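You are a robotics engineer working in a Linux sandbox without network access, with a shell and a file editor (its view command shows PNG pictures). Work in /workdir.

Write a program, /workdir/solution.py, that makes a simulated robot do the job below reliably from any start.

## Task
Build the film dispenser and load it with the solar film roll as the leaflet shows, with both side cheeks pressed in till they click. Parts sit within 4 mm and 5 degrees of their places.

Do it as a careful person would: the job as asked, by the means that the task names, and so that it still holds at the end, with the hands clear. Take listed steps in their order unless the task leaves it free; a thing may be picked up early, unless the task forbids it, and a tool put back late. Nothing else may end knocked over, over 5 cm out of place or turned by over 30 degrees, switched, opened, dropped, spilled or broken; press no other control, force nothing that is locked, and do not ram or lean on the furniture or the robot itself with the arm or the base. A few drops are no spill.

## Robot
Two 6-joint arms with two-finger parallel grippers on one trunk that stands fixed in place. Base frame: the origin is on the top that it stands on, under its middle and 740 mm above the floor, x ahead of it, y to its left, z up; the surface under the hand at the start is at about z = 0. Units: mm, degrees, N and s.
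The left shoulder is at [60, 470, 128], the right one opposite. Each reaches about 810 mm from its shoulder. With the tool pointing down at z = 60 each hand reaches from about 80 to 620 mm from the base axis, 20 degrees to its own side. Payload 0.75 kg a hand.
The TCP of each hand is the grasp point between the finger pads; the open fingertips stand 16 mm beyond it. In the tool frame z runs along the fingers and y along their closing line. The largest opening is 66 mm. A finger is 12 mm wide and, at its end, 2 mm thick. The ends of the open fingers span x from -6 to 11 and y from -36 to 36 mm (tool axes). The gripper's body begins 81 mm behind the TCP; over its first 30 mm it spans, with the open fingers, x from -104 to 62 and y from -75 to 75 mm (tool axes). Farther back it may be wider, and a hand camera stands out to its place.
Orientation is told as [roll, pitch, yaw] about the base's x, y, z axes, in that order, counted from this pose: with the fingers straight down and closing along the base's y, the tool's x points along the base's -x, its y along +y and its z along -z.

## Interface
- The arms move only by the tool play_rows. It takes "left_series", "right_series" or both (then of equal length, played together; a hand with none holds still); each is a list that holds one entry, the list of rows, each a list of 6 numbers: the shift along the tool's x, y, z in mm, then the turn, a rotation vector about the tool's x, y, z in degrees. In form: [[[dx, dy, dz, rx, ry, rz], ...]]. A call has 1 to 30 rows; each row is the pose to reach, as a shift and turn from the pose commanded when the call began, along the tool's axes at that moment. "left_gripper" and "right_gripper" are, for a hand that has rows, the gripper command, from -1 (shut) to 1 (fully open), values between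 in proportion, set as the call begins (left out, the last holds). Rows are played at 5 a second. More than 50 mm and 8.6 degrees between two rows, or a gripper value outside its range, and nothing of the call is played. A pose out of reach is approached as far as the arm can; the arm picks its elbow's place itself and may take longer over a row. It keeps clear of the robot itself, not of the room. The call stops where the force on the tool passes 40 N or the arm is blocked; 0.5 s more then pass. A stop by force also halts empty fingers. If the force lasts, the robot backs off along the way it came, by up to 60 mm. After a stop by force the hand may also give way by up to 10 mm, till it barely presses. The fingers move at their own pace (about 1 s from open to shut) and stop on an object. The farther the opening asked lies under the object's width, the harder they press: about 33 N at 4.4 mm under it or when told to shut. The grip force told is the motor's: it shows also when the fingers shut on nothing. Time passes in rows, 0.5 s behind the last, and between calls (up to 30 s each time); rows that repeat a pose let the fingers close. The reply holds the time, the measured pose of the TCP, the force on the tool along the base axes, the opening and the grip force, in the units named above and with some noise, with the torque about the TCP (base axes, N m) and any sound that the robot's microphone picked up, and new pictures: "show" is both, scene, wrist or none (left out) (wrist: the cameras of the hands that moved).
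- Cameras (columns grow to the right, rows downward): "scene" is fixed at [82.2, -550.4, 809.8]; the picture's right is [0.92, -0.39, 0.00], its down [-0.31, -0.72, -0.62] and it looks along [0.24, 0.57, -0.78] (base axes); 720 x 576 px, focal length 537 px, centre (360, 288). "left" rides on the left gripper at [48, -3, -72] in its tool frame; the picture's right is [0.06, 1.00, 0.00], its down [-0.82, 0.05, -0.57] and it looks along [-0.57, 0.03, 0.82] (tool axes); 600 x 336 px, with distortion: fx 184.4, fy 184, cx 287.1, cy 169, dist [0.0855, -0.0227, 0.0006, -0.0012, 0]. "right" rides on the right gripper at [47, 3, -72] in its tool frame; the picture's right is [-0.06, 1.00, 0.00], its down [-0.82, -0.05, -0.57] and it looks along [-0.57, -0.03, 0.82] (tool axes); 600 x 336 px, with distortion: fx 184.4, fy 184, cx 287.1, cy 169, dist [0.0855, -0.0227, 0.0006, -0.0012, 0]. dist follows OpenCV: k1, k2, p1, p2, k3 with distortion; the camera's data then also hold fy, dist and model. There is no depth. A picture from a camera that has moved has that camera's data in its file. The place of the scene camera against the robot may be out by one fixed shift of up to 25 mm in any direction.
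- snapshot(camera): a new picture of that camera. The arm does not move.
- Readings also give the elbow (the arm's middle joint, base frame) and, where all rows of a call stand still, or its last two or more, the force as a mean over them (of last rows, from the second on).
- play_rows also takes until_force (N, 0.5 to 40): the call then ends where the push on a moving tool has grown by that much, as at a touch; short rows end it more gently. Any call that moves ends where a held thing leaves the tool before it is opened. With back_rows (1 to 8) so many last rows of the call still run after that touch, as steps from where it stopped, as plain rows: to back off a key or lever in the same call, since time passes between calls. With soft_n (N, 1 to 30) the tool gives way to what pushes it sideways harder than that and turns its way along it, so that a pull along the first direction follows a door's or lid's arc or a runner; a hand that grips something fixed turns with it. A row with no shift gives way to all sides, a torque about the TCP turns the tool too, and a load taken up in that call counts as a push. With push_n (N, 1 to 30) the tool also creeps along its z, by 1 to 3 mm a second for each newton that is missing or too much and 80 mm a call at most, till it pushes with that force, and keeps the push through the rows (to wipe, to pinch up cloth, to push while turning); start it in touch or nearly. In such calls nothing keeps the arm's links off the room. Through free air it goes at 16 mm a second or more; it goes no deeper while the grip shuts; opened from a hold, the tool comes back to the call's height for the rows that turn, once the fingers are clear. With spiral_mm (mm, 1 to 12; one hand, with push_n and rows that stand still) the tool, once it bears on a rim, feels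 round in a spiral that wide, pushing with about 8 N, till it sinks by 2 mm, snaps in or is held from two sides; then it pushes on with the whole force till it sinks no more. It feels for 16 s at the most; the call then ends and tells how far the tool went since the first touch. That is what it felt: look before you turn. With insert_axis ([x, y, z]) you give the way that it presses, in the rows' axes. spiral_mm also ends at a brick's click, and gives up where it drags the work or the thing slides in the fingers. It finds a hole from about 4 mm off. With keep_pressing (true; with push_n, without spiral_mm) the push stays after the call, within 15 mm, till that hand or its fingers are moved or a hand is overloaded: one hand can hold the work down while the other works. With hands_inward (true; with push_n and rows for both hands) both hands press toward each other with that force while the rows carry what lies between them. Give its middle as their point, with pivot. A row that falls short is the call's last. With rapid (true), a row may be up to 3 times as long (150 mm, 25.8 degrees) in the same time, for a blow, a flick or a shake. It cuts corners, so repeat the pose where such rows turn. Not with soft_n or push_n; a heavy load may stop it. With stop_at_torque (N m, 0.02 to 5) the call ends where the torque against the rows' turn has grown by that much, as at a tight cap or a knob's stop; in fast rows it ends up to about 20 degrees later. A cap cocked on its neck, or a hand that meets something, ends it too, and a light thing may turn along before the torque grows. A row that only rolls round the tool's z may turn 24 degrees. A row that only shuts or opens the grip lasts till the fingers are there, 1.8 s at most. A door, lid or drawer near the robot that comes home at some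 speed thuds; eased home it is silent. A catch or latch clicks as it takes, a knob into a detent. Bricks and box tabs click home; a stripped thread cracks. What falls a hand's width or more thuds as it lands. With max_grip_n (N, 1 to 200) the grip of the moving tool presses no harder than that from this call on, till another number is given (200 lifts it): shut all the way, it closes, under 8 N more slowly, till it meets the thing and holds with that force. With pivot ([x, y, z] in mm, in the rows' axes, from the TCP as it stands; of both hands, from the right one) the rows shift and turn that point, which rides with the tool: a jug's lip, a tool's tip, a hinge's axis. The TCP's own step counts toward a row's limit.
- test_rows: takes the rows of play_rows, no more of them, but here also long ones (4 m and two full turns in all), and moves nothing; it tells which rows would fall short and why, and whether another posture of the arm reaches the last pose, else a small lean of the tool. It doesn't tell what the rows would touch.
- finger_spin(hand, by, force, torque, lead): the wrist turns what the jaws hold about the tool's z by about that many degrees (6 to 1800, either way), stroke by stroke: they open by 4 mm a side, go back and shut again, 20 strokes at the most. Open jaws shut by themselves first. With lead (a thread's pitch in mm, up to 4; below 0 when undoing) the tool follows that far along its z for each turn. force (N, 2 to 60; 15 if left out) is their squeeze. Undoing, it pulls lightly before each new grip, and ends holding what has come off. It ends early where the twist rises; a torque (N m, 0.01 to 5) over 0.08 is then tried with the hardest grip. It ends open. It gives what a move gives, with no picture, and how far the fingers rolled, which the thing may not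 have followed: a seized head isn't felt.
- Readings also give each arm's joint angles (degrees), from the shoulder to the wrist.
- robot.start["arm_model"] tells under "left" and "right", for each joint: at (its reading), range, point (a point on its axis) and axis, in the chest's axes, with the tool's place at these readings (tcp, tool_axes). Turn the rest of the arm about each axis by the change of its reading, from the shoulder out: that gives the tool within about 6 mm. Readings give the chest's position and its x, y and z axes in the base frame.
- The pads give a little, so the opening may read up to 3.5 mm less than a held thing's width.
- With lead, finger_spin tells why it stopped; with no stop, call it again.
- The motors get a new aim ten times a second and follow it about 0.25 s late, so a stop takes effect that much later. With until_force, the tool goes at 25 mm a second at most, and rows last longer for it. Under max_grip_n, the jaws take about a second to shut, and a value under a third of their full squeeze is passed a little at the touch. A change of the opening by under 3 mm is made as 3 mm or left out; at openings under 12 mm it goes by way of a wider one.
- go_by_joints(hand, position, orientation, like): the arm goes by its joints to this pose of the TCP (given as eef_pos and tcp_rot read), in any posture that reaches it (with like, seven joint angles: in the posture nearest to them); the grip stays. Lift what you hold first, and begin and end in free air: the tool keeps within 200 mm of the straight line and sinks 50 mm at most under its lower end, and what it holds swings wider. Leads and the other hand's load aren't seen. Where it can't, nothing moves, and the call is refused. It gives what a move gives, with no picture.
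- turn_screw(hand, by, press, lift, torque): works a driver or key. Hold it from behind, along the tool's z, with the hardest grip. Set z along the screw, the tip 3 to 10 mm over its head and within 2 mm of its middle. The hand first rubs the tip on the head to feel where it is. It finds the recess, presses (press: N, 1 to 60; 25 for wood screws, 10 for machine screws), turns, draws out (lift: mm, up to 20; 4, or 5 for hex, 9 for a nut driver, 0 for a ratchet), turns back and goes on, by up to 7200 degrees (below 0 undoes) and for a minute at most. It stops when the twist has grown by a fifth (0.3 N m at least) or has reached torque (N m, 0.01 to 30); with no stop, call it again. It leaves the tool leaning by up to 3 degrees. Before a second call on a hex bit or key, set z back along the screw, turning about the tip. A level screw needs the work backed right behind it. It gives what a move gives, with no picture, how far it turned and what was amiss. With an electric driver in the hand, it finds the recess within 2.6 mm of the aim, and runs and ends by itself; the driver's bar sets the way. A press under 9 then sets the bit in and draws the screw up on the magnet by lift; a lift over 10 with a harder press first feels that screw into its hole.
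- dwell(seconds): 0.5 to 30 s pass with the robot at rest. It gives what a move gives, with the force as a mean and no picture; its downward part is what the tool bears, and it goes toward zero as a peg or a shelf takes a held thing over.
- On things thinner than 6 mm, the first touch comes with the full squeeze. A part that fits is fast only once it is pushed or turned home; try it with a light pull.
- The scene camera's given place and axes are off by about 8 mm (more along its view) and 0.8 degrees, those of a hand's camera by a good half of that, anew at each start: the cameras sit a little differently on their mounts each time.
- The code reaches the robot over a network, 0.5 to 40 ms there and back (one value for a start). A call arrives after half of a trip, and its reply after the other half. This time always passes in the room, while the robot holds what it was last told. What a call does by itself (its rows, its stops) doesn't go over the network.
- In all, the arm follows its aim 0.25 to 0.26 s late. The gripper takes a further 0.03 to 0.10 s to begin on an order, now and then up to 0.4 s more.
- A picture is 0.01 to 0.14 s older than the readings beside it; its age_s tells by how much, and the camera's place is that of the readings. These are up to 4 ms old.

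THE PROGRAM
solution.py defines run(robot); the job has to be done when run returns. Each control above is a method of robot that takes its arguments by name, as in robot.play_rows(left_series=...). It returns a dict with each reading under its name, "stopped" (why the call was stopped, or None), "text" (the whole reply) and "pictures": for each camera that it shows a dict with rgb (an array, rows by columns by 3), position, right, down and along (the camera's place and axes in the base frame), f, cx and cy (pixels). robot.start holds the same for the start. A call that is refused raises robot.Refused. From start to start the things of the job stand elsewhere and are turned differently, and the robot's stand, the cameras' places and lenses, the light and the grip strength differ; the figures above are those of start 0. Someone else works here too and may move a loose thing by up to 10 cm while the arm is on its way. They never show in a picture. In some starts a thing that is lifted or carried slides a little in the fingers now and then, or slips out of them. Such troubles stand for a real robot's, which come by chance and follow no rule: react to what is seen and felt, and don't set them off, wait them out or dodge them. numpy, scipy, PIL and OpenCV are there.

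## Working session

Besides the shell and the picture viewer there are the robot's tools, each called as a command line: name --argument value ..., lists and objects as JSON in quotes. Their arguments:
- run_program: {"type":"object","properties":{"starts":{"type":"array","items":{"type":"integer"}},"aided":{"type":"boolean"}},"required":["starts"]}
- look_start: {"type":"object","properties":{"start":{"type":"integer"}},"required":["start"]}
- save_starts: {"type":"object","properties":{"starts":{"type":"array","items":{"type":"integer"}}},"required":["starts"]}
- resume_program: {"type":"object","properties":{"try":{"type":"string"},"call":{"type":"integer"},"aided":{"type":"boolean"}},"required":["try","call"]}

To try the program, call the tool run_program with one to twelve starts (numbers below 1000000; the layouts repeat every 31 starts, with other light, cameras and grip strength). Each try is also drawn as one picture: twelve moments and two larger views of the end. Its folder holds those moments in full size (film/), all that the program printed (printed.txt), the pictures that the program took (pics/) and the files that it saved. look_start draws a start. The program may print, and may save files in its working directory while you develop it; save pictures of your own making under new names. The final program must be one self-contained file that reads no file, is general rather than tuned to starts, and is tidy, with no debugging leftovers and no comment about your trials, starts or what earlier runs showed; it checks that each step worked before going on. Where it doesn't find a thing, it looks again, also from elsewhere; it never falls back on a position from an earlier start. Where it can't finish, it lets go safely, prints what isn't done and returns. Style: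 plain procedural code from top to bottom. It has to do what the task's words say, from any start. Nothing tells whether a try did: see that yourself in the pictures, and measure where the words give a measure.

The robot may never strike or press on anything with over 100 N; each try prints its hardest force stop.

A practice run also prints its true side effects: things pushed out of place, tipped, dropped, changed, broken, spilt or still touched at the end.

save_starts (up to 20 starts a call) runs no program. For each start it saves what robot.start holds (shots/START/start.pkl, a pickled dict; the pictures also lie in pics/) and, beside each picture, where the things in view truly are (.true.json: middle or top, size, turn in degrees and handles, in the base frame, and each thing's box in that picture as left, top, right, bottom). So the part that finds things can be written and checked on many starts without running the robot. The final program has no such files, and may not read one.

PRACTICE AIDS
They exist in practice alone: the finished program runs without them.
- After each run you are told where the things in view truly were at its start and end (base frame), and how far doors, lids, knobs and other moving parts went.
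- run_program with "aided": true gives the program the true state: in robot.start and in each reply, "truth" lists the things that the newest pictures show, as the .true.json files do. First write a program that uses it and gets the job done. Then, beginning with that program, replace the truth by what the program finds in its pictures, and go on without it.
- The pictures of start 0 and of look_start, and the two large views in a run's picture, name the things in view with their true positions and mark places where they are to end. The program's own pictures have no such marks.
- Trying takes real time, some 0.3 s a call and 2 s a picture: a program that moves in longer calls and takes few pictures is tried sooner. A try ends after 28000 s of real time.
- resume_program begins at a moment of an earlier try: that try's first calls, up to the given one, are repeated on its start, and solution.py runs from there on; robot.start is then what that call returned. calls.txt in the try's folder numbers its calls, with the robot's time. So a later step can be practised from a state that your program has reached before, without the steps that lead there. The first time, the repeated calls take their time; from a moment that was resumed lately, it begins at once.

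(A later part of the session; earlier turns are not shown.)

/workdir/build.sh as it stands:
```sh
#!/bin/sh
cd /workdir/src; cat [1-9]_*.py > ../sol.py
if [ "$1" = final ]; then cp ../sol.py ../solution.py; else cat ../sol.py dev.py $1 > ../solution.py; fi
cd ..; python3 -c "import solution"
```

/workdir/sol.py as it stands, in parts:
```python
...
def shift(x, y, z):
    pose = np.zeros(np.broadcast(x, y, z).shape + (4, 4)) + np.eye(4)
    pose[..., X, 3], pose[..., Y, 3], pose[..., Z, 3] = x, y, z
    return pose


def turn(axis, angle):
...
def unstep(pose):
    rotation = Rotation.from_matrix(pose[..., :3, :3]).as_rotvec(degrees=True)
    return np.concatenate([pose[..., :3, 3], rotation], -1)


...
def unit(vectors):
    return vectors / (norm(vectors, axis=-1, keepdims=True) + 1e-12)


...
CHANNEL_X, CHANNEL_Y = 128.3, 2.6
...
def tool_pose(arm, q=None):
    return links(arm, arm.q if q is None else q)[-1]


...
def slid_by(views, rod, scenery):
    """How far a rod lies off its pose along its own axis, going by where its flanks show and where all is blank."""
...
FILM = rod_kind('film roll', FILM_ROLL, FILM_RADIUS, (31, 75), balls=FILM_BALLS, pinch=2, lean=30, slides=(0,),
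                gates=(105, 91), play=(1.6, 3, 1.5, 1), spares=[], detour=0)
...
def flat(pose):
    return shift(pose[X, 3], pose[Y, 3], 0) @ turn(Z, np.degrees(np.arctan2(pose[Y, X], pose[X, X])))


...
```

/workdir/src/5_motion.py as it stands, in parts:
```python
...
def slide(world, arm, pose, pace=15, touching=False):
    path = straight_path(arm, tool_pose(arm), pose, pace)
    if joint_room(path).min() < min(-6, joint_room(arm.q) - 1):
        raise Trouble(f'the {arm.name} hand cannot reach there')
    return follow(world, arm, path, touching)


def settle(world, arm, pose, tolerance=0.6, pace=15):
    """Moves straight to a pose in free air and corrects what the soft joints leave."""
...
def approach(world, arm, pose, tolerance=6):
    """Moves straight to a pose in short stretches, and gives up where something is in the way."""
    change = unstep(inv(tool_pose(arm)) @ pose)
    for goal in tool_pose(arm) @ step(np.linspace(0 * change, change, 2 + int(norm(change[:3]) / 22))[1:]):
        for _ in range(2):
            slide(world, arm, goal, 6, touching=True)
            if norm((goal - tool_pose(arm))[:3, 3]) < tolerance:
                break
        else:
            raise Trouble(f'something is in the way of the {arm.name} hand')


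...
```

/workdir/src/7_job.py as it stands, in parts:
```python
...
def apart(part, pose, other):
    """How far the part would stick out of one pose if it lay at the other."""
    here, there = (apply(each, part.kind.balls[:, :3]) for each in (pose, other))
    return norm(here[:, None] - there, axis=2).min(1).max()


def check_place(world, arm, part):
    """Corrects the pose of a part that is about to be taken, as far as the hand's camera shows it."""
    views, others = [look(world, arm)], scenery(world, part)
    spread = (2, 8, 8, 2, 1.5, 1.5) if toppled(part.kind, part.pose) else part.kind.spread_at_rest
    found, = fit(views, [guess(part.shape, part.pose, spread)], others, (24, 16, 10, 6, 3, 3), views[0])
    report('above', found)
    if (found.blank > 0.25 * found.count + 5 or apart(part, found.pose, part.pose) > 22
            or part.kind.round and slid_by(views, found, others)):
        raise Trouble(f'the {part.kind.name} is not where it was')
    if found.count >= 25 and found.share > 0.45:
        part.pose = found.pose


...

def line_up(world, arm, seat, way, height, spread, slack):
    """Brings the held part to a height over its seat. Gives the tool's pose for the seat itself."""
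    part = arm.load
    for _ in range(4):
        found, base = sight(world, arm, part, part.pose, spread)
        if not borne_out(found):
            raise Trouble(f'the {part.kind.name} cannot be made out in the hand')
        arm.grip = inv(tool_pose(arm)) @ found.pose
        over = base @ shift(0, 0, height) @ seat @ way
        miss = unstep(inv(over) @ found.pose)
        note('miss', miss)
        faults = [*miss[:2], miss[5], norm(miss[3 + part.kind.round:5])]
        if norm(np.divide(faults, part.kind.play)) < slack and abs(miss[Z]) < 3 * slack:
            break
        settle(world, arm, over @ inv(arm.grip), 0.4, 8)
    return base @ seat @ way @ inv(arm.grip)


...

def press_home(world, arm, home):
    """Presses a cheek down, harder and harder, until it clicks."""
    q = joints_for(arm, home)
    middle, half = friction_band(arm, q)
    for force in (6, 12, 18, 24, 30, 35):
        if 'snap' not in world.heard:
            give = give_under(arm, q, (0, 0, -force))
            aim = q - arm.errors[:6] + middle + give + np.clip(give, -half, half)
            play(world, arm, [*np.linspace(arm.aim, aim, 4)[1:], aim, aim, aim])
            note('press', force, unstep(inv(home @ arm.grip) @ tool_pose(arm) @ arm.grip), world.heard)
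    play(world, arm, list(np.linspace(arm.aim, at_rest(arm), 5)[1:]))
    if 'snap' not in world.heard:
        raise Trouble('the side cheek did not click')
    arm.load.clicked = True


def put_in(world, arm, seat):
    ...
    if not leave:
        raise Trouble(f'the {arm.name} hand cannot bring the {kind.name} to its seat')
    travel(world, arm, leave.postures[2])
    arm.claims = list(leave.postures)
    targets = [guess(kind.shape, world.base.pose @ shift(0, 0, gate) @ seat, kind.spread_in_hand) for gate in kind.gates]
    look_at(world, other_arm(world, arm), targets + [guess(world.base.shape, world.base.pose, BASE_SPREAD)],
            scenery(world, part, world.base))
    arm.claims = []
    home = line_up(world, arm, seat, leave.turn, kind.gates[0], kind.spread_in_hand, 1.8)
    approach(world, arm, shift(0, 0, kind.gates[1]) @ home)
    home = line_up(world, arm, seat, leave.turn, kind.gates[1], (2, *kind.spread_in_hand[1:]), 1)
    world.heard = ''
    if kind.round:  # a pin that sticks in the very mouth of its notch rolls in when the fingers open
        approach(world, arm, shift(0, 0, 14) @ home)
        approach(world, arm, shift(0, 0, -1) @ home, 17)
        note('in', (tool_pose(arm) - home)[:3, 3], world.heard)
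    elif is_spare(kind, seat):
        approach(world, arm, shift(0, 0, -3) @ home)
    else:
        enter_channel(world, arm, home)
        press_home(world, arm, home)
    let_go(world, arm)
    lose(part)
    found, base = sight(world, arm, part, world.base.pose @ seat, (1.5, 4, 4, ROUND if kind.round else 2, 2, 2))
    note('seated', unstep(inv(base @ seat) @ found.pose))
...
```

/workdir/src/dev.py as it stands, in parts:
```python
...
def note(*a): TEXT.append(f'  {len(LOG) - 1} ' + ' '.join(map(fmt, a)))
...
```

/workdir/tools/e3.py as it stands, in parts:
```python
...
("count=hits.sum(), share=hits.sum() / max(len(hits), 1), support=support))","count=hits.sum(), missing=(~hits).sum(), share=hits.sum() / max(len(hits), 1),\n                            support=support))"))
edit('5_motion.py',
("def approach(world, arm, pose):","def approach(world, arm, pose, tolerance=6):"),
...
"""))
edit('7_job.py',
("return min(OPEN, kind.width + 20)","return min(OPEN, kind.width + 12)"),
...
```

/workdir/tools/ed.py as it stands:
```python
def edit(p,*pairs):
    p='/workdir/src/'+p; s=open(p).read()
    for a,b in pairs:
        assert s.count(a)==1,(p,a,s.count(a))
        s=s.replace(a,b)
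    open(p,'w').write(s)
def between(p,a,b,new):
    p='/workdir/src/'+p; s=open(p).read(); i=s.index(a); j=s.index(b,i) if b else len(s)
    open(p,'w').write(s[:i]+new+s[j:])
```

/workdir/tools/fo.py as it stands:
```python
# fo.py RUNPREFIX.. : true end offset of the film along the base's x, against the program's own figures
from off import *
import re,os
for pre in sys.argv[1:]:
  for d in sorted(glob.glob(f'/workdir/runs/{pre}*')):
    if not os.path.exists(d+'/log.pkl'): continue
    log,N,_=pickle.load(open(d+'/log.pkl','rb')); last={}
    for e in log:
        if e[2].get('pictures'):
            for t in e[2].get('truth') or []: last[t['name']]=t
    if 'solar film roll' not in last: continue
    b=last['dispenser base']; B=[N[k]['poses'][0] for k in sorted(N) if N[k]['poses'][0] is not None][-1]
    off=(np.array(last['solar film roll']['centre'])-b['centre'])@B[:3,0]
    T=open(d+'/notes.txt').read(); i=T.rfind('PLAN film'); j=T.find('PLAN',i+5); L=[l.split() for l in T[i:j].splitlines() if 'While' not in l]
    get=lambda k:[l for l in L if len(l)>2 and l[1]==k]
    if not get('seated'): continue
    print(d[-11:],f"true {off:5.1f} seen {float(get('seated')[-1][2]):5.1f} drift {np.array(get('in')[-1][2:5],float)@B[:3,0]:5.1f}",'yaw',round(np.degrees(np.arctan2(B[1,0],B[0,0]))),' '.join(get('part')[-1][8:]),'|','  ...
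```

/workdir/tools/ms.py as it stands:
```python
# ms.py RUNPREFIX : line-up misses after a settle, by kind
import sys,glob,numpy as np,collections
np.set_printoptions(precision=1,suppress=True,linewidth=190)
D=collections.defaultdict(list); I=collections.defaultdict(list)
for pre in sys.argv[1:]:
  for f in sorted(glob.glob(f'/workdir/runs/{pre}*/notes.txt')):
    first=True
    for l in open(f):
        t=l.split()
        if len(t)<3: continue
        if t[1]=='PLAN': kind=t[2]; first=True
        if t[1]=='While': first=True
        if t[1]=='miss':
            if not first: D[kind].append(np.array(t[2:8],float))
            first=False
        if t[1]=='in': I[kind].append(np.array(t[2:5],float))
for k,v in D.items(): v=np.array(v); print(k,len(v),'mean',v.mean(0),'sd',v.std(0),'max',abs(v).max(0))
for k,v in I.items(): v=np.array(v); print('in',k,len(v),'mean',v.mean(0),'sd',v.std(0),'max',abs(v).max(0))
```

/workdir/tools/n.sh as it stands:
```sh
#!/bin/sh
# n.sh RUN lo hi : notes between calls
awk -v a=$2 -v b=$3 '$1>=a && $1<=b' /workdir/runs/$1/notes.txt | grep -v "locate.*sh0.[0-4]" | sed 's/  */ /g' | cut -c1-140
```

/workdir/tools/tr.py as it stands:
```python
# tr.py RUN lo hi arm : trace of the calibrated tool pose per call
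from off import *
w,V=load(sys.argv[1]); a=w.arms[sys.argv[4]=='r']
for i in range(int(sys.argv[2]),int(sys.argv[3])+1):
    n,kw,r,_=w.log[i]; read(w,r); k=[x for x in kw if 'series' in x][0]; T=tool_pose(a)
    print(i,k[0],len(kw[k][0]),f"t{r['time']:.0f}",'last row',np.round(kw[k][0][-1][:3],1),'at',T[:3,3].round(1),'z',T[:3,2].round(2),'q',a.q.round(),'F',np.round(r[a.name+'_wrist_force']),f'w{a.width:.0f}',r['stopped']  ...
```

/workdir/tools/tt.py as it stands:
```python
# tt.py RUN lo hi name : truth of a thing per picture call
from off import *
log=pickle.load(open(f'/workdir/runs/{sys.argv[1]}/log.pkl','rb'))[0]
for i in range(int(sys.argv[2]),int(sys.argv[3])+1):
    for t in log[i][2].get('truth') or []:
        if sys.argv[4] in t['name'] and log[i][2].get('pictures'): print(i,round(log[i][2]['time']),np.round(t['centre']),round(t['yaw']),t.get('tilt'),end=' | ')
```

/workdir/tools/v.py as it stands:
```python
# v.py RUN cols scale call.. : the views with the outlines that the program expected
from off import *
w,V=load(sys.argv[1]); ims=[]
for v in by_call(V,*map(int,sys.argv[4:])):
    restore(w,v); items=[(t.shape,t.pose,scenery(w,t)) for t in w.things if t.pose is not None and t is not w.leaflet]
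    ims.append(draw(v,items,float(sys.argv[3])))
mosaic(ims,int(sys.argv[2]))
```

```bash
cd /workdir/tools; cat > e_.py <<'E'
from ed import *
edit('5_motion.py', ("""        for _ in range(2):
            slide(world, arm, goal, 6, touching=True)
            if norm((goal - tool_pose(arm))[:3, 3]) < tolerance:
                break
""", """        for extra in (0, 4):  # mm, to overcome what is only the joints' friction
            slide(world, arm, shift(*extra * unit((goal - tool_pose(arm))[:3, 3])) @ goal, 6, touching=True)
            if norm((goal - tool_pose(arm))[:3, 3]) < tolerance:
                break
"""))
edit('7_job.py',
("""    if (found.blank > 0.25 * found.count + 5 or apart(part, found.pose, part.pose) > 22
            or part.kind.round and slid_by(views, found, others)):
""", """    ends_in_doubt = part.kind.round and found.support < 0.6 and len(part.failed_plans) < 4
    if (found.blank > 0.25 * found.count + 5 or apart(part, found.pose, part.pose) > 22
            or ends_in_doubt and slid_by(views, found, others)):
"""),
('''def line_up(world, arm, seat, way, height, spread, slack):
    """Brings the held part to a height over its seat.''', '''def line_up(world, arm, seat, way, gate, spread, slack):
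    """Brings the held part to a gate over its seat.'''),
("over = base @ shift(0, 0, height) @ seat @ way", "over = base @ gate @ seat @ way"),
('''def press_home(''', '''def enter_notches(world, arm, home):
    """A roller is hardly shorter than the gap between the cheeks. So one end goes in first and finds its cheek."""
    middle = shift(0, 0, (home @ arm.grip)[Z, 3]) @ flat(home @ arm.grip)
    for along, height, tilt in (3, 29, 0), (3, 24, -3), (-3, 24, -3), (-3, 14, 0), (0, -1, 0):
        approach(world, arm, middle @ shift(along, 0, height) @ turn(Y, tilt) @ inv(middle) @ home)
        note('entry', unstep(inv(middle) @ tool_pose(arm) @ inv(home) @ middle))


def press_home('''),
("""    home = line_up(world, arm, seat, leave.turn, kind.gates[0], kind.spread_in_hand, 1.8)
""", """    wide_of_towers = np.clip((seat[Y, 3] - CHANNEL_Y) / 4, -6, 6)
    home = line_up(world, arm, seat, leave.turn, shift(0, wide_of_towers, kind.gates[0]), kind.spread_in_hand, 1.8)
"""),
("leave.turn, kind.gates[1], (2,", "leave.turn, shift(0, 0, kind.gates[1]), (2,"),
("""    if kind.round:  # a pin that sticks in the very mouth of its notch rolls in when the fingers open
        approach(world, arm, shift(0, 0, 14) @ home)
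        approach(world, arm, shift(0, 0, -1) @ home, 17)
        note('in', (tool_pose(arm) - home)[:3, 3], world.heard)
""", """    if kind is FILM:
        approach(world, arm, shift(0, 0, 9) @ home)
        note('down', (tool_pose(arm) - home)[:3, 3], world.heard)
        settle(world, arm, shift(0, 0, 9) @ home, 0.8)
        note('down', (tool_pose(arm) - home)[:3, 3], world.heard)
        approach(world, arm, shift(0, 0, -1) @ home)
        note('in', (tool_pose(arm) - home)[:3, 3], world.heard)
    elif kind.round:
        enter_notches(world, arm, home)
        note('in', (tool_pose(arm) - home)[:3, 3], world.heard)
"""))
E
python3 e_.py; cd ..; ./build.sh; cd tools; ./n.sh 020_start53 385 415
```

```text
 388 above -1.0 -1.8 -0.7 0.0 0.2 -0.4 n98 b0 sh0.82 sup0.70 sd 3.9 0.2 1.2
 391 above -0.1 0.2 0.0 -0.0 0.3 -0.1 n95 b0 sh0.70 sup0.11 sd 4.8 0.2 1.1
 394 above 0.0 0.1 0.3 0.0 -0.2 0.0 n100 b0 sh0.62 sup0.00 sd 5.0 0.2 0.7
 395 shut 21.3 -2.2 0.6 -1.3 0.1 -0.1 0.2
 403 part -0.3 1.6 -1.2 -0.0 1.2 1.0 n26 b3 sh0.17 sup0.15 sd 1.3 0.4 0.7
 403 base -0.0 -0.0 -0.1 -0.1 0.0 0.0 n277 b0 sh0.55 sup0.49 sd 1.1 0.4 0.8
403 While fitting the brake roller: the brake roller cannot be made out in the hand.
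406 While fitting the brake roller: the right hand was stopped: stopped in row 7 (right hand): the held thing left the tool; the commanded p
```

```bash
cd /workdir/tools; ./py v.py 020_start53 2 1.3 402 403; ./py tt.py 020_start53 390 420 brake
```

```text
391 949 [367. 198.  20.] -90 53 | 394 954 [367. 198.  20.] -90 53 | 401 976 [ 249. -191.  154.] -169 60 | 402 977 [ 249. -191.  154.] -169 60 | 403 978 [ 249. -191.  154.] -169 60 | 411 1004 [ 297. -263.   72.] -130 153 | 414 1014 [ 297. -263.   72.] -130 153 | 418 1030 [ 297. -263.   72.] -130 153 | 
```

View /workdir/view/c.png

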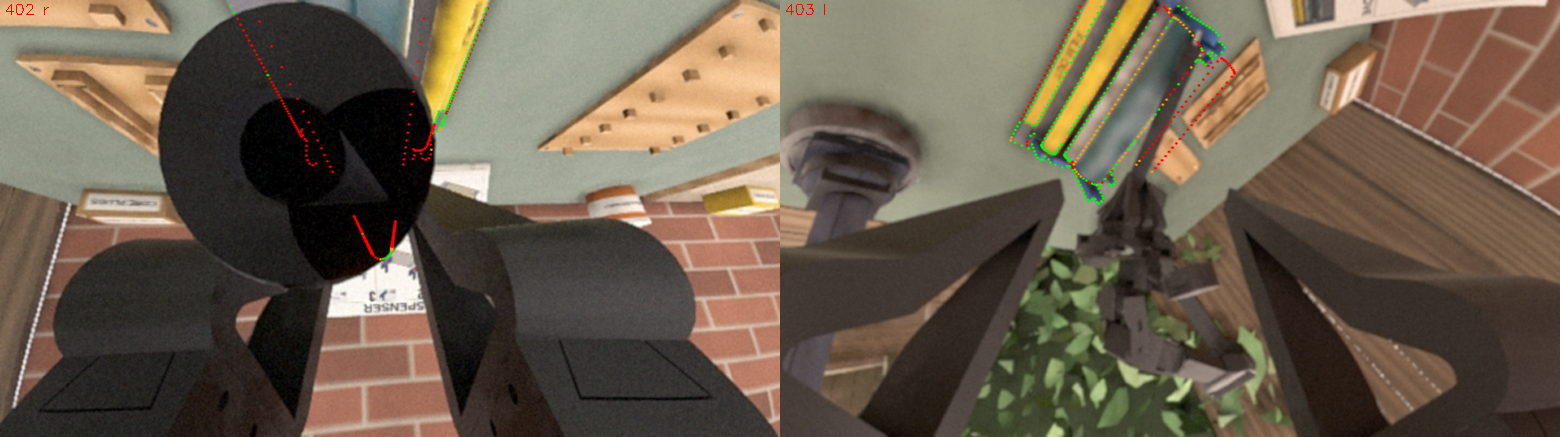

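run_program --starts '[61,62,63,64,65,66,67,68,69,70,71,72]' --aided true

```text
start 61: the program ran to its end; ended at 1083 s after 481 calls; force stops 0; side effects: none; picture: runs/021_start61/film.png
truly, at the start (base frame, mm): dispenser base middle [443.0, -27.0, 12.0], turned 90.0 degrees; carrying roller middle [265.0, 377.0, 11.0], turned 85.0 degrees; guide roller middle [363.0, 350.0, 20.0], turned -90.0 degrees; brake roller middle [418.0, 350.0, 20.0], turned -90.0 degrees; carrying roller middle [508.0, 277.0, 11.0], turned 88.0 degrees; solar film roll middle [221.0, -280.0, 34.0], turned 18.0 degrees; side cheek middle [455.0, -225.0, 69.0], turned -90.0 degrees; side cheek middle [455.0, -295.0, 69.0], turned -90.0 degrees; dispenser leaflet middle [663.0, 21.0, 133.0], turned -86.0 degrees
truly, at the end (base frame, mm): dispenser base middle [443.0, -27.0, 12.0], turned 90.0 degrees; carrying roller middle [463.0, -29.0, 43.0], turned -90.0 degrees; guide roller middle [501.0, -27.0, 43.0], turned -90.0 degrees; brake roller middle [440.0, -28.0, 111.0], turned 90.0 degrees; carrying roller middle [418.0, -26.0, 43.0], turned -90.0 degrees; solar film roll middle [441.0, -28.0, 73.0], turned 90.0 degrees; side cheek middle [439.0, -155.0, 69.0], turned -90.0 degrees; side cheek middle [441.0, 101.0, 69.0], turned -90.0 degrees; roller wax tub middle [700.0, 580.0, 45.0], turned -72.0 degrees
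185 While fitting the carrying roller: something is in the way of the left hand.
481 The dispenser is built and loaded.
481 calls 482 pictures 138 cpu 166 time 1083.4

start 62: the program ran to its end; ended at 895 s after 385 calls; force stops 0; side effects: none; picture: runs/021_start62/film.png
truly, at the start (base frame, mm): dispenser base middle [275.0, -67.0, 12.0], turned 173.0 degrees; carrying roller middle [218.0, 287.0, 11.0], turned -92.0 degrees; guide roller middle [313.0, 300.0, 20.0], turned -90.0 degrees; brake roller middle [368.0, 300.0, 20.0], turned -90.0 degrees; carrying roller middle [423.0, 300.0, 20.0], turned -90.0 degrees; solar film roll middle [178.0, -311.0, 34.0], turned 160.0 degrees; side cheek middle [405.0, -275.0, 69.0], turned -90.0 degrees; side cheek middle [405.0, -345.0, 69.0], turned -90.0 degrees; dispenser leaflet middle [597.0, -6.0, 133.0], turned -85.0 degrees
truly, at the end (base frame, mm): dispenser base middle [275.0, -67.0, 12.0], turned 173.0 degrees; carrying roller middle [278.0, -47.0, 43.0], turned 173.0 degrees; guide roller middle [283.0, -10.0, 43.0], turned -7.0 degrees; brake roller middle [276.0, -70.0, 111.0], turned 173.0 degrees; carrying roller middle [270.0, -91.0, 43.0], turned 173.0 degrees; solar film roll middle [275.0, -69.0, 74.0], turned 173.0 degrees; side cheek middle [147.0, -54.0, 69.0], turned -7.0 degrees; side cheek middle [401.0, -85.0, 69.0], turned -7.0 degrees; roller wax tub middle [650.0, 530.0, 45.0], turned -72.0 degrees; core plug box middle [660.0, -540.0, 26.0], turned -99.0 degrees
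385 The dispenser is built and loaded.
385 calls 386 pictures 115 cpu 136 time 895.2

start 63: the program ran to its end; ended at 951 s after 417 calls; force stops 0; side effects: none; picture: runs/021_start63/film.png
truly, at the start (base frame, mm): dispenser base middle [369.0, -68.0, 12.0], turned -86.0 degrees; carrying roller middle [151.0, 168.0, 11.0], turned -116.0 degrees; guide roller middle [363.0, 250.0, 20.0], turned -90.0 degrees; brake roller middle [418.0, 250.0, 20.0], turned -90.0 degrees; carrying roller middle [581.0, 291.0, 11.0], turned -104.0 degrees; solar film roll middle [295.0, -380.0, 36.0], turned -90.0 degrees; side cheek middle [455.0, -325.0, 69.0], turned -90.0 degrees; side cheek middle [455.0, -395.0, 69.0], turned -90.0 degrees; dispenser leaflet middle [667.0, -77.0, 133.0], turned -88.0 degrees
truly, at the end (base frame, mm): dispenser base middle [369.0, -68.0, 12.0], turned -86.0 degrees; carrying roller middle [394.0, -66.0, 43.0], turned -86.0 degrees; guide roller middle [312.0, -70.0, 43.0], turned 94.0 degrees; brake roller middle [372.0, -67.0, 111.0], turned -86.0 degrees; carrying roller middle [350.0, -71.0, 43.0], turned 94.0 degrees; solar film roll middle [372.0, -68.0, 74.0], turned -86.0 degrees; side cheek middle [364.0, 60.0, 69.0], turned 94.0 degrees; side cheek middle [380.0, -196.0, 69.0], turned 94.0 degrees; roller wax tub middle [700.0, 480.0, 45.0], turned -72.0 degrees
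417 The dispenser is built and loaded.
417 calls 418 pictures 121 cpu 134 time 950.7

start 64: the program ran to its end; ended at 987 s after 453 calls; force stops 0; side effects: none; picture: runs/021_start64/film.png
truly, at the start (base frame, mm): dispenser base middle [334.0, -65.0, 12.0], turned 20.0 degrees; carrying roller middle [146.0, 220.0, 11.0], turned -58.0 degrees; guide roller middle [363.0, 250.0, 20.0], turned -90.0 degrees; brake roller middle [418.0, 250.0, 20.0], turned -90.0 degrees; carrying roller middle [473.0, 250.0, 20.0], turned -90.0 degrees; solar film roll middle [295.0, -380.0, 36.0], turned -90.0 degrees; side cheek middle [455.0, -325.0, 69.0], turned -90.0 degrees; side cheek middle [455.0, -395.0, 69.0], turned -90.0 degrees; dispenser leaflet middle [654.0, -83.0, 133.0], turned -88.0 degrees
truly, at the end (base frame, mm): dispenser base middle [334.0, -65.0, 12.0], turned 20.0 degrees; carrying roller middle [327.0, -41.0, 43.0], turned 20.0 degrees; guide roller middle [355.0, -118.0, 43.0], turned 20.0 degrees; brake roller middle [331.0, -63.0, 111.0], turned -160.0 degrees; carrying roller middle [343.0, -84.0, 43.0], turned -160.0 degrees; solar film roll middle [333.0, -63.0, 73.0], turned -160.0 degrees; side cheek middle [213.0, -106.0, 69.0], turned -160.0 degrees; side cheek middle [454.0, -20.0, 69.0], turned -160.0 degrees; roller wax tub middle [700.0, 480.0, 45.0], turned -72.0 degrees
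358 While fitting the film roll: the film roll is not where it was.
453 The dispenser is built and loaded.
453 calls 454 pictures 134 cpu 137 time 987.2

start 65: the program ran to its end; ended at 1001 s after 420 calls; force stops 0; side effects: none; picture: runs/021_start65/film.png
truly, at the start (base frame, mm): dispenser base middle [210.0, 1.0, 12.0], turned 88.0 degrees; carrying roller middle [208.0, 350.0, 20.0], turned -90.0 degrees; guide roller middle [263.0, 350.0, 20.0], turned -90.0 degrees; brake roller middle [445.0, 310.0, 11.0], turned -91.0 degrees; carrying roller middle [373.0, 350.0, 20.0], turned -90.0 degrees; solar film roll middle [121.0, -264.0, 34.0], turned 7.0 degrees; side cheek middle [355.0, -225.0, 69.0], turned -90.0 degrees; side cheek middle [355.0, -295.0, 69.0], turned -90.0 degrees; dispenser leaflet middle [575.0, 15.0, 133.0], turned -91.0 degrees; roller wax tub middle [600.0, 580.0, 45.0], turned -72.0 degrees
truly, at the end (base frame, mm): dispenser base middle [210.0, 1.0, 12.0], turned 88.0 degrees; carrying roller middle [185.0, 2.0, 43.0], turned 88.0 degrees; guide roller middle [267.0, -1.0, 43.0], turned 88.0 degrees; brake roller middle [207.0, 1.0, 111.0], turned 88.0 degrees; carrying roller middle [230.0, 1.0, 43.0], turned 88.0 degrees; solar film roll middle [207.0, 3.0, 74.0], turned 88.0 degrees; side cheek middle [203.0, -127.0, 69.0], turned -92.0 degrees; side cheek middle [211.0, 129.0, 69.0], turned -92.0 degrees; roller wax tub middle [600.0, 580.0, 45.0], turned -72.0 degrees; core plug box middle [610.0, -490.0, 26.0], turned -99.0 degrees
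361 While fitting the brake roller: the left hand was stopped: stopped in row 5 (left hand): the held thing left the tool; the commanded pose is now the measured one.
420 The dispenser is built and loaded.
420 calls 421 pictures 121 cpu 172 time 1001.2

start 66: the program ran to its end; ended at 940 s after 414 calls; force stops 0; side effects: none; picture: runs/021_start66/film.png
truly, at the start (base frame, mm): dispenser base middle [374.0, -94.0, 12.0], turned -96.0 degrees; carrying roller middle [154.0, 234.0, 11.0], turned 99.0 degrees; guide roller middle [363.0, 250.0, 20.0], turned -90.0 degrees; brake roller middle [418.0, 250.0, 20.0], turned -90.0 degrees; carrying roller middle [473.0, 250.0, 20.0], turned -90.0 degrees; solar film roll middle [512.0, -472.0, 27.0], turned -9.0 degrees; side cheek middle [455.0, -325.0, 69.0], turned -90.0 degrees; side cheek middle [455.0, -395.0, 69.0], turned -90.0 degrees; dispenser leaflet middle [635.0, 12.0, 133.0], turned -79.0 degrees
truly, at the end (base frame, mm): dispenser base middle [374.0, -94.0, 12.0], turned -96.0 degrees; carrying roller middle [354.0, -94.0, 43.0], turned 84.0 degrees; guide roller middle [317.0, -89.0, 43.0], turned 84.0 degrees; brake roller middle [377.0, -94.0, 111.0], turned -96.0 degrees; carrying roller middle [399.0, -97.0, 43.0], turned -96.0 degrees; solar film roll middle [377.0, -94.0, 73.0], turned 84.0 degrees; side cheek middle [390.0, 33.0, 69.0], turned -96.0 degrees; side cheek middle [363.0, -222.0, 69.0], turned 84.0 degrees; roller wax tub middle [700.0, 480.0, 45.0], turned -72.0 degrees
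414 The dispenser is built and loaded.
414 calls 415 pictures 121 cpu 145 time 939.7

start 67: the program ran to its end; ended at 1000 s after 436 calls; force stops 0; side effects: none; picture: runs/021_start67/film.png
truly, at the start (base frame, mm): dispenser base middle [363.0, -102.0, 12.0], turned -84.0 degrees; carrying roller middle [184.0, 156.0, 11.0], turned 93.0 degrees; guide roller middle [363.0, 250.0, 20.0], turned -90.0 degrees; brake roller middle [418.0, 250.0, 20.0], turned -90.0 degrees; carrying roller middle [547.0, 282.0, 11.0], turned 101.0 degrees; solar film roll middle [126.0, -153.0, 27.0], turned 108.0 degrees; side cheek middle [455.0, -325.0, 69.0], turned -90.0 degrees; side cheek middle [455.0, -395.0, 69.0], turned -90.0 degrees; dispenser leaflet middle [664.0, -103.0, 133.0], turned -92.0 degrees
truly, at the end (base frame, mm): dispenser base middle [363.0, -103.0, 12.0], turned -83.0 degrees; carrying roller middle [388.0, -101.0, 43.0], turned 97.0 degrees; guide roller middle [306.0, -108.0, 43.0], turned 97.0 degrees; brake roller middle [366.0, -104.0, 111.0], turned -83.0 degrees; carrying roller middle [343.0, -105.0, 43.0], turned 97.0 degrees; solar film roll middle [365.0, -101.0, 73.0], turned -83.0 degrees; side cheek middle [351.0, 25.0, 69.0], turned -83.0 degrees; side cheek middle [380.0, -229.0, 69.0], turned 97.0 degrees; roller wax tub middle [700.0, 480.0, 45.0], turned -72.0 degrees
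436 The dispenser is built and loaded.
436 calls 437 pictures 119 cpu 145 time 1000.0

start 68: the program ran to its end; ended at 1046 s after 494 calls; force stops 0; side effects: none; picture: runs/021_start68/film.png
truly, at the start (base frame, mm): dispenser base middle [412.0, -75.0, 12.0], turned -86.0 degrees; carrying roller middle [193.0, 128.0, 11.0], turned -76.0 degrees; guide roller middle [363.0, 250.0, 20.0], turned -90.0 degrees; brake roller middle [418.0, 250.0, 20.0], turned -90.0 degrees; carrying roller middle [522.0, 305.0, 16.0], turned 71.0 degrees; solar film roll middle [197.0, -350.0, 33.0], turned 175.0 degrees; side cheek middle [455.0, -325.0, 69.0], turned -90.0 degrees; side cheek middle [455.0, -395.0, 69.0], turned -90.0 degrees; core plug box middle [710.0, -590.0, 26.0], turned -99.0 degrees; dispenser leaflet middle [648.0, -110.0, 133.0], turned -91.0 degrees
truly, at the end (base frame, mm): dispenser base middle [412.0, -75.0, 12.0], turned -86.0 degrees; carrying roller middle [437.0, -73.0, 43.0], turned -86.0 degrees; guide roller middle [355.0, -80.0, 43.0], turned 94.0 degrees; brake roller middle [414.0, -75.0, 111.0], turned -87.0 degrees; carrying roller middle [391.0, -76.0, 43.0], turned -86.0 degrees; solar film roll middle [414.0, -74.0, 73.0], turned 94.0 degrees; side cheek middle [422.0, -203.0, 69.0], turned 94.0 degrees; side cheek middle [406.0, 53.0, 69.0], turned -86.0 degrees; roller wax tub middle [700.0, 480.0, 45.0], turned -72.0 degrees
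494 The dispenser is built and loaded.
494 calls 495 pictures 139 cpu 161 time 1045.9

start 69: the program ran to its end; ended at 932 s after 395 calls; force stops 0; side effects: none; picture: runs/021_start69/film.png
truly, at the start (base frame, mm): dispenser base middle [297.0, -133.0, 12.0], turned 161.0 degrees; carrying roller middle [258.0, 200.0, 20.0], turned -90.0 degrees; guide roller middle [313.0, 200.0, 20.0], turned -90.0 degrees; brake roller middle [368.0, 200.0, 20.0], turned -90.0 degrees; carrying roller middle [423.0, 200.0, 20.0], turned -90.0 degrees; solar film roll middle [245.0, -430.0, 36.0], turned -90.0 degrees; side cheek middle [405.0, -375.0, 69.0], turned -90.0 degrees; side cheek middle [405.0, -445.0, 69.0], turned -90.0 degrees; dispenser leaflet middle [608.0, -128.0, 133.0], turned -94.0 degrees
truly, at the end (base frame, mm): dispenser base middle [297.0, -133.0, 12.0], turned 161.0 degrees; carrying roller middle [302.0, -114.0, 43.0], turned 161.0 degrees; guide roller middle [316.0, -79.0, 43.0], turned 161.0 degrees; brake roller middle [295.0, -136.0, 111.0], turned -19.0 degrees; carrying roller middle [288.0, -156.0, 43.0], turned 161.0 degrees; solar film roll middle [295.0, -135.0, 73.0], turned -19.0 degrees; side cheek middle [175.0, -93.0, 69.0], turned -20.0 degrees; side cheek middle [417.0, -178.0, 69.0], turned -19.0 degrees; roller wax tub middle [650.0, 430.0, 45.0], turned -72.0 degrees; core plug box middle [660.0, -640.0, 26.0], turned -99.0 degrees
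254 While fitting the guide roller: the left hand was stopped: stopped in row 5 (left hand): the held thing left the tool; the commanded pose is now the measured one.
395 The dispenser is built and loaded.
395 calls 396 pictures 117 cpu 142 time 931.9

start 70: the program ran to its end; ended at 979 s after 451 calls; force stops 0; side effects: none; picture: runs/021_start70/film.png
truly, at the start (base frame, mm): dispenser base middle [331.0, -12.0, 12.0], turned -93.0 degrees; carrying roller middle [113.0, 101.0, 11.0], turned -93.0 degrees; guide roller middle [313.0, 300.0, 20.0], turned -90.0 degrees; brake roller middle [500.0, 301.0, 17.0], turned 0.0 degrees; carrying roller middle [471.0, 116.0, 11.0], turned 85.0 degrees; solar film roll middle [40.0, -211.0, 27.0], turned -81.0 degrees; side cheek middle [405.0, -275.0, 69.0], turned -90.0 degrees; side cheek middle [405.0, -345.0, 69.0], turned -90.0 degrees; dispenser leaflet middle [621.0, 2.0, 133.0], turned -89.0 degrees
truly, at the end (base frame, mm): dispenser base middle [331.0, -12.0, 12.0], turned -93.0 degrees; carrying roller middle [356.0, -14.0, 43.0], turned -93.0 degrees; guide roller middle [274.0, -11.0, 43.0], turned 87.0 degrees; brake roller middle [334.0, -13.0, 111.0], turned -93.0 degrees; carrying roller middle [312.0, -11.0, 43.0], turned -93.0 degrees; solar film roll middle [334.0, -13.0, 74.0], turned -93.0 degrees; side cheek middle [327.0, -140.0, 69.0], turned 87.0 degrees; side cheek middle [341.0, 115.0, 69.0], turned -93.0 degrees; roller wax tub middle [650.0, 530.0, 45.0], turned -72.0 degrees; core plug box middle [660.0, -540.0, 26.0], turned -99.0 degrees
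451 The dispenser is built and loaded.
451 calls 452 pictures 129 cpu 151 time 978.7

start 71: the program ran to its end; ended at 928 s after 422 calls; force stops 0; side effects: none; picture: runs/021_start71/film.png
truly, at the start (base frame, mm): dispenser base middle [305.0, -125.0, 12.0], turned 3.0 degrees; carrying roller middle [91.0, 190.0, 11.0], turned -93.0 degrees; guide roller middle [307.0, 3.0, 11.0], turned 179.0 degrees; brake roller middle [368.0, 200.0, 20.0], turned -90.0 degrees; carrying roller middle [551.0, 275.0, 11.0], turned 91.0 degrees; solar film roll middle [245.0, -430.0, 36.0], turned -90.0 degrees; side cheek middle [405.0, -375.0, 69.0], turned -90.0 degrees; side cheek middle [405.0, -445.0, 69.0], turned -90.0 degrees; dispenser leaflet middle [608.0, -101.0, 133.0], turned -86.0 degrees
truly, at the end (base frame, mm): dispenser base middle [305.0, -125.0, 12.0], turned 3.0 degrees; carrying roller middle [305.0, -145.0, 43.0], turned -177.0 degrees; guide roller middle [309.0, -182.0, 43.0], turned -177.0 degrees; brake roller middle [306.0, -123.0, 111.0], turned -177.0 degrees; carrying roller middle [301.0, -100.0, 43.0], turned 3.0 degrees; solar film roll middle [307.0, -122.0, 73.0], turned -177.0 degrees; side cheek middle [432.0, -116.0, 69.0], turned -177.0 degrees; side cheek middle [177.0, -128.0, 69.0], turned 3.0 degrees; roller wax tub middle [650.0, 430.0, 45.0], turned -72.0 degrees; core plug box middle [660.0, -640.0, 26.0], turned -99.0 degrees
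94 While fitting the side cheek: something is in the way of the right hand.
422 The dispenser is built and loaded.
422 calls 423 pictures 126 cpu 139 time 927.6

start 72: the program ran to its end; ended at 976 s after 446 calls; force stops 0; side effects: none; picture: runs/021_start72/film.png
truly, at the start (base frame, mm): dispenser base middle [328.0, -116.0, 12.0], turned 172.0 degrees; carrying roller middle [104.0, 244.0, 11.0], turned -113.0 degrees; guide roller middle [363.0, 250.0, 20.0], turned -90.0 degrees; brake roller middle [418.0, 250.0, 20.0], turned -90.0 degrees; carrying roller middle [528.0, 222.0, 11.0], turned -89.0 degrees; solar film roll middle [199.0, -334.0, 33.0], turned 167.0 degrees; side cheek middle [455.0, -325.0, 69.0], turned -90.0 degrees; side cheek middle [455.0, -395.0, 69.0], turned -90.0 degrees; dispenser leaflet middle [664.0, 33.0, 133.0], turned -91.0 degrees
truly, at the end (base frame, mm): dispenser base middle [328.0, -116.0, 12.0], turned 172.0 degrees; carrying roller middle [331.0, -96.0, 43.0], turned -8.0 degrees; guide roller middle [335.0, -59.0, 43.0], turned 172.0 degrees; brake roller middle [327.0, -118.0, 111.0], turned -8.0 degrees; carrying roller middle [324.0, -141.0, 43.0], turned -8.0 degrees; solar film roll middle [327.0, -118.0, 74.0], turned 172.0 degrees; side cheek middle [454.0, -137.0, 69.0], turned -8.0 degrees; side cheek middle [201.0, -101.0, 69.0], turned -8.0 degrees; roller wax tub middle [700.0, 480.0, 45.0], turned -72.0 degrees
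192 While fitting the carrying roller: something is in the way of the left hand.
446 The dispenser is built and loaded.
446 calls 447 pictures 128 cpu 139 time 976.5
```

```bash
cd /workdir/tools; ./n.sh 021_start61 165 190; ./py tr.py 021_start61 178 186 l | cut -c1-200; ./n.sh 021_start72 175 196;  ./py tr.py 021_start72 186 193 l | cut -c1-200; ./n.sh 021_start71 78 96;  ./py tr.py 021_start71 88 95 r | cut -c1-200
```

```text
 165 press 12 0.2 0.3 0.7 -0.1 0.0 0.3 heard: snap
 171 part 0.0 0.0 -0.0 0.0 -0.0 -0.0 n134 b0 sh0.92 sup0.92 sd 0.2 0.1 0.7
 171 base -0.0 0.0 0.1 0.1 -0.1 0.0 n294 b0 sh0.83 sup0.82 sd 0.2 0.2 0.4
 171 seated 0.3 -0.0 0.1 0.1 0.2 0.2
 174 PLAN carrying roller left 29 lean/slide/roll 30 0 0 
 177 above -2.4 -0.1 -0.2 -0.0 0.2 0.0 n107 b0 sh1.00 sup1.00 sd 3.0 0.1 1.4
 182 above -0.7 0.0 0.2 -0.0 0.0 0.0 n118 b0 sh1.00 sup1.00 sd 3.3 0.1 1.0
185 While fitting the carrying roller: something is in the way of the left hand.
178 l 7 t447 last row [0. 0. 0.] at [509.7 273.9  91.4] z [ 0.02  0.5  -0.87] q [ -34.   40.   60.   25.   96. -122.] F [-1.  2.  0.] w34 
179 l 5 t449 last row [16.8 -0.1 23.3] at [508.3 271.2  60.6] z [ 0.02  0.5  -0.86] q [ -34.   42.   63.   26.   92. -125.] F [ 1. -0. -1.] w34 
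180 l 4 t450 last row [-1.2 -1.2 -1.3] at [510.4 270.1  64.5] z [ 0.03  0.5  -0.87] q [ -34.   42.   62.   25.   92. -124.] F [ 0. -0. -0.] w34 
181 l 4 t451 last row [-0.1  1.   2.5] at [509.3 271.5  61.5] z [ 0.02  0.5  -0.87] q [ -34.   42.   63.   25.   92. -124.] F [ 2. -2.  1.] w34 
182 l 1 t452 last row [ 0. -0.  0.] at [509.4 271.5  61.5] z [ 0.02  0.5  -0.87] q [ -34.   42.   63.   25.   92. -124.] F [ 2. -2.  0.] w34 
183 l 7 t454 last row [10.7 -0.1 17.4] at [509.8 272.   39.4] z [ 0.02  0.5  -0.87] q [ -34.   44.   64.   25.   89. -126.] F [-0.  1. -0.] w34 
184 l 7 t456 last row [10.7  0.  17.4] at [510.8 270.6  38. ] z [ 0.03  0.5  -0.86] q [ -34.   44.   64.   26.   89. -125.] F [-8.  3. 18.] w35 
185 l 7 t458 last row [2.  0.3 3.5] at [510.8 270.1  37.8] z [ 0.04  0.5  -0.86] q [ -34.   43.   65.   26.   88. -125.] F [-5.  1. 21.] w35 
186 l 7 t461 last row [0. 0. 0.] at [510.4 270.1  38.4] z [ 0.04  0.5  -0.86] q [ -34.   43.   65.   26.   88. -125.] F [-2.  1.  0.] w43 
 180 part -0.0 -0.0 0.0 -0.0 0.0 0.0 n175 b0 sh0.97 sup1.00 sd 0.9 0.1 0.5
 180 base -0.0 0.0 0.2 0.0 -0.0 -0.0 n139 b0 sh0.78 sup0.73 sd 0.9 0.6 0.7
 180 miss 1.8 -2.2 -1.7 -0.3 -0.2 0.3
 186 part -0.0 -0.0 0.1 -0.0 0.0 0.0 n182 b0 sh0.96 sup0.93 sd 0.9 0.1 0.5
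 186 base -0.1 0.1 0.2 0.0 -0.0 -0.1 n147 b0 sh0.82 sup0.81 sd 0.9 0.6 0.7
 186 miss -0.9 -0.9 0.2 0.1 0.3 -0.1
 187 entry 2.4 -0.7 27.5 -0.4 0.0 0.3
 188 entry 2.5 1.3 28.7 0.2 -2.7 0.2
 189 entry -1.8 4.4 26.6 0.3 -2.9 -0.1
 190 entry -1.6 2.6 17.8 0.1 0.4 -0.3
192 While fitting the carrying roller: something is in the way of the left hand.
186 r 1 t457 last row [-0.  0.  0.] at [ 327.9 -128.8   81.5] z [-0.08 -0.67 -0.74] q [-59.  45.  59. -35.  46. 146.] F [-1.  1. -2.] w21 
187 l 4 t459 last row [-3.8  1.8 -0.7] at [ 324.6 -128.5   81.5] z [-0.07 -0.66 -0.75] q [-59.  44.  59. -34.  46. 145.] F [-2.  4. -2.] w21 
188 l 4 t460 last row [ 0.3 -3.6  3.8] at [ 324.7 -130.4   82.5] z [-0.11 -0.66 -0.74] q [-58.  46.  57. -36.  49. 144.] F [ 1. -1. -0.] w21 
189 l 5 t462 last row [ 6.   0.1 -0.2] at [ 328.6 -134.1   80.3] z [-0.12 -0.66 -0.74] q [-58.  47.  54. -36.  50. 144.] F [ 4. -6. -0.] w21 
190 l 6 t464 last row [-0.3 -6.5  7.5] at [ 328.1 -132.3   71.8] z [-0.08 -0.67 -0.74] q [-59.  46.  58. -35.  46. 147.] F [-2.  2. -3.] w21 
191 l 7 t466 last row [ -3.5 -10.   11.2] at [ 328.5 -132.4   70.8] z [-0.08 -0.68 -0.73] q [-59.  46.  60. -37.  44. 149.] F [-1.  7. 10.] w21 
192 l 7 t468 last row [-0.6 -3.1  2.6] at [ 328.2 -131.9   70.1] z [-0.07 -0.69 -0.72] q [-59.  45.  61. -37.  43. 149.] F [-1.  4. 10.] w21 
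193 r 15 t471 last row [  96.6 -125.   -88.3] at [ 328.2 -131.    65.3] z [-0.07 -0.68 -0.73] q [-59.  45.  61. -37.  43. 150.] F [-2.  4.  3.] w21 
 81 part -0.0 -0.0 0.1 0.0 -0.0 -0.0 n193 b0 sh0.91 sup0.95 sd 0.2 0.1 0.2
 81 base 0.0 0.1 0.2 -0.0 0.1 -0.0 n184 b1 sh0.88 sup0.87 sd 0.5 0.3 0.5
 81 miss 0.4 0.9 0.8 0.0 -0.5 0.2
 85 part 0.0 0.0 -0.0 -0.0 0.0 -0.0 n139 b0 sh0.89 sup0.98 sd 0.2 0.1 0.3
 85 base 0.0 0.0 0.1 -0.0 0.0 -0.0 n170 b0 sh0.87 sup0.86 sd 0.4 0.3 0.5
 85 miss 0.3 -1.1 -3.0 -0.3 0.5 -0.2
 89 enter -0.6 -0.5 -0.8 -0.2 0.2 0.1
 90 enter 0.3 1.3 2.2 0.2 -0.0 -0.0
 91 enter -0.9 2.2 1.3 0.5 -0.2 0.4
 92 enter -1.0 1.8 5.6 0.5 -0.2 0.3
94 While fitting the side cheek: something is in the way of the right hand.
88 r 4 t276 last row [ 0.7 -1.4  1.9] at [ 423.8 -115.9  113.5] z [-0.01  0.07 -1.  ] q [43. 30. 68.  3. 80. 40.] F [ 2.  2. -1.] w26 
89 r 4 t278 last row [-1.2  0.8 -2. ] at [ 424.2 -115.5  114.7] z [-0.01  0.07 -1.  ] q [43. 30. 68.  3. 80. 40.] F [ 1.  0. -3.] w26 
90 r 6 t280 last row [ 0.1 -0.2 12.2] at [ 425.1 -114.   104.8] z [-0.01  0.07 -1.  ] q [43. 31. 69.  3. 78. 40.] F [ 1.  2. -0.] w26 
91 r 5 t281 last row [ 0.2 -5.6 -0.2] at [ 424.  -118.7  103.9] z [-0.    0.08 -1.  ] q [43. 30. 71.  4. 77. 39.] F [-2. -0. -3.] w26 
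92 r 5 t283 last row [-0.1  6.   4.9] at [ 423.7 -113.   103.1] z [-0.    0.01 -1.  ] q [44. 33. 66.  0. 81. 41.] F [-1. -0.  0.] w26 
93 r 5 t284 last row [0.2 2.7 5.9] at [ 424.3 -112.1   99. ] z [ 0.    0.01 -1.  ] q [44. 33. 66.  0. 80. 41.] F [-0.  0.  3.] w26 
94 r 5 t286 last row [0. 0. 4.] at [ 426.5 -111.6   98.9] z [ 0.01  0.02 -1.  ] q [44. 33. 67.  0. 80. 41.] F [1. 1. 7.] w26 
95 l 20 t290 last row [  25.  -366.8   13.2] at [ 426.6 -111.8   98.9] z [ 0.01  0.02 -1.  ] q [44. 33. 67.  0. 80. 41.] F [-0.  1.  5.] w26 
```

```bash
cd /workdir/tools; ./py ms.py 021; ./py fo.py 021 | cut -c1-50; grep -h " down \| in " ../runs/021*/notes.txt | grep -A2 down | head -40 | awk '{printf "%s %s %s %s | ", $2,$3,$4,$5; if ($2=="in") print ""}'; grep -h " entry " ../runs/021*/notes.txt | awk '{k=(NR-1)%5; n[k]++; x[k]+=$3; xx[k]+=$3*$3; z[k]+=$5; zz[k]+=$5*$5; t[k]+=$7} END{for(k=0;k<5;k++) print k,n[k],x[k]/n[k],sqrt(xx[k]/n[k]-(x[k]/n[k])^2),z[k]/n[k],sqrt(zz[k]/n[k]-(z[k]/n[k])^2),t[k]/n[k]}'
```

```text
side 58 mean [ 0.   0.1  0.3  0.   0.  -0. ] sd [1.  0.9 1.6 0.2 0.3 0.2] max [2.9 2.9 4.3 0.4 0.7 0.5]
carrying 78 mean [ 0.1 -0.   0.   0.  -0.  -0. ] sd [1.1 1.  2.  0.3 0.2 0.3] max [3.  2.5 5.9 1.  0.7 1. ]
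guide 42 mean [ 0.1 -0.2 -0.  -0.   0.  -0. ] sd [0.9 1.1 2.4 0.3 0.3 0.3] max [2.6 3.2 7.2 0.7 0.9 0.8]
film 31 mean [-0.2  0.   0.  -0.   0.1 -0.2] sd [0.9 0.8 2.5 0.2 0.6 0.4] max [2.8 2.  6.5 0.4 1.8 1. ]
brake 41 mean [ 0.2 -0.   0.2 -0.   0.   0.1] sd [1.  1.4 2.3 0.3 1.3 1. ] max [2.7 4.5 7.4 0.7 3.6 2.9]
in carrying 24 mean [-0.  -0.1  1.1] sd [0.5 0.7 0.8] max [1.2 2.  4. ]
in guide 13 mean [-0.2 -0.   0.8] sd [0.8 0.6 0.9] max [1.4 1.2 3.6]
in film 12 mean [0.1 0.7 1.2] sd [0.7 0.9 0.9] max [1.3 2.  2.5]
in brake 12 mean [-0.3 -0.1  1.9] sd [1.1 0.8 1.4] max [3.1 1.6 3.7]
021_start61 true  -1.0 seen  -0.4 drift  -1.3 yaw 
021_start62 true  -0.2 seen  -0.1 drift  -0.1 yaw 
021_start63 true   0.2 seen  -0.2 drift  -1.0 yaw 
021_start64 true  -0.3 seen  -0.4 drift  -0.2 yaw 
021_start65 true   1.9 seen   1.6 drift   1.8 yaw 
021_start66 true  -0.3 seen  -0.2 drift   0.5 yaw 
021_start67 true  -1.8 seen   0.1 drift  -1.4 yaw 
021_start68 true  -0.9 seen  -2.4 drift  -1.3 yaw 
021_start69 true   1.2 seen   0.3 drift  -0.5 yaw 
021_start70 true   0.9 seen  -0.6 drift   0.3 yaw 
021_start71 true   2.1 seen   2.0 drift   0.8 yaw 
021_start72 true   0.7 seen   1.7 drift  -1.1 yaw 
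down 1.0 1.6 8.8 | down -0.3 0.3 8.9 | in -1.1 -1.3 2.1 | 
in -0.6 0.2 3.2 | 
    | down -1.4 -0.0 10.0 | down -0.5 -0.4 8.9 | in 0.2 1.1 1.4 | 
in 0.8 0.3 0.7 | 
    | down -1.6 0.3 12.4 | down -0.5 -0.5 8.9 | in 0.7 1.0 -0.4 | 
in -0.9 0.5 1.0 | 
    | down 0.4 -0.8 11.7 | down -0.8 0.3 8.5 | in -0.5 0.9 1.9 | 
in -3.1 -0.5 2.9 | 
    | down -0.6 0.7 9.7 | down -0.7 0.4 8.9 | in -0.2 1.8 0.8 | 
While fitting the brake |     | down 0.8 -0.0 9.0 | down 0.7 -0.0 9.0 | in -0.5 -0.4 1.6 | 
in 0.4 0.0 -0.8 | 
    | down -0.4 -0.8 8.8 | down 0.0 -0.4 9.1 | in -0.2 1.4 1.3 | 
in -0.2 -1.6 3.5 | 
    | down -1.8 0.2 13.1 | down 0.7 0.9 12.0 | in -0.2 1.3 -0.1 | 
in -1.1 -0.7 2.5 | 
    | 0 50 2.342 0.864197 29.34 2.65947 -0.2
1 50 2.234 1.63201 22.488 2.14948 -2.798
2 50 -1.712 0.753297 22.152 3.3276 -2.76
3 50 -1.536 0.819209 14.496 4.29553 -0.146
4 49 0.214286 0.933503 3.49184 7.75368 -0.116327
```

```bash
cd /workdir/tools; ./py v.py 021_start61 2 1.3 177 182; ./n.sh 021_start61 185 215; ./n.sh 021_start68 170 420 | grep "PLAN\|miss\|in " | tail -32
```

```text
185 While fitting the carrying roller: something is in the way of the left hand.
 199 locate carrying roller 509.9 277.2 13.1 0.2 -0.2 87.6 n309 b0 sh0.99 sup0.93 sd 1.2 0.7 1.2
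 199 locate carrying roller 509.9 277.2 13.1 0.3 -0.3 87.6 n308 b0 sh0.99 sup0.93 sd 1.2 0.7 1.2
 201 PLAN carrying roller left 29 lean/slide/roll 30 0 0 
 204 above -1.9 -0.2 -0.3 -0.0 0.1 -0.3 n101 b0 sh0.94 sup0.92 sd 3.0 0.2 1.5
 208 above -0.9 -0.0 -0.1 0.0 0.0 0.0 n97 b0 sh0.82 sup0.80 sd 3.4 0.2 1.4
 211 above 0.0 -0.0 -0.9 -0.0 -0.4 -0.0 n109 b0 sh0.84 sup0.82 sd 3.9 0.1 0.7
 212 shut 21.1 -0.7 -0.6 -1.9 -0.2 0.3 0.1
 185 PLAN carrying roller right 14 lean/slide/roll 20 0 0 
 205 miss -0.8 5.2 5.0 -0.0 -0.1 0.1
 211 miss -0.9 -0.6 0.9 -0.4 -0.3 0.0
 217 miss 0.4 1.0 -3.5 0.6 0.1 0.4
 223 miss 1.1 0.4 0.3 -0.0 -0.2 -0.1
 228 in 0.2 0.7 1.4 
 236 PLAN carrying roller left 29 lean/slide/roll 30 0 0 
 255 miss 1.8 5.1 -1.7 0.2 0.2 -0.9
 261 miss 0.8 -0.2 0.3 -0.0 -0.1 -0.0
 267 miss -0.9 -1.4 -1.9 0.3 0.1 0.2
 273 miss 1.1 1.4 4.3 0.2 -0.1 0.1
 279 miss -0.9 -1.5 -1.2 0.0 0.4 -0.3
 285 miss 0.3 1.4 -0.0 0.4 -0.3 -0.0
 294 in -0.5 -0.7 0.5 
 303 PLAN guide roller left 22 lean/slide/roll 25 0 0 
 323 miss 0.3 4.0 2.1 0.5 0.2 -0.3
 329 miss -0.1 1.3 1.2 0.1 -0.0 -0.0
 335 miss 1.0 -0.8 -0.5 -0.6 0.3 0.1
 340 in -0.6 -0.8 1.5 
 349 PLAN film roll right 4 lean/slide/roll 0 0 0 
 371 miss -2.7 -1.7 4.4 -0.2 1.4 -1.1
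 377 miss 0.5 -1.0 6.5 -0.3 0.1 -0.4
 383 miss -0.8 0.2 -5.8 0.2 0.5 -0.0
 389 miss -0.3 0.3 0.6 0.0 -0.0 -0.3
 392 miss -0.2 0.3 2.8 -0.0 -0.0 0.0
 401 in -0.2 1.3 -0.1 
 411 PLAN brake roller left 31 lean/slide/roll 45 0 0 
```

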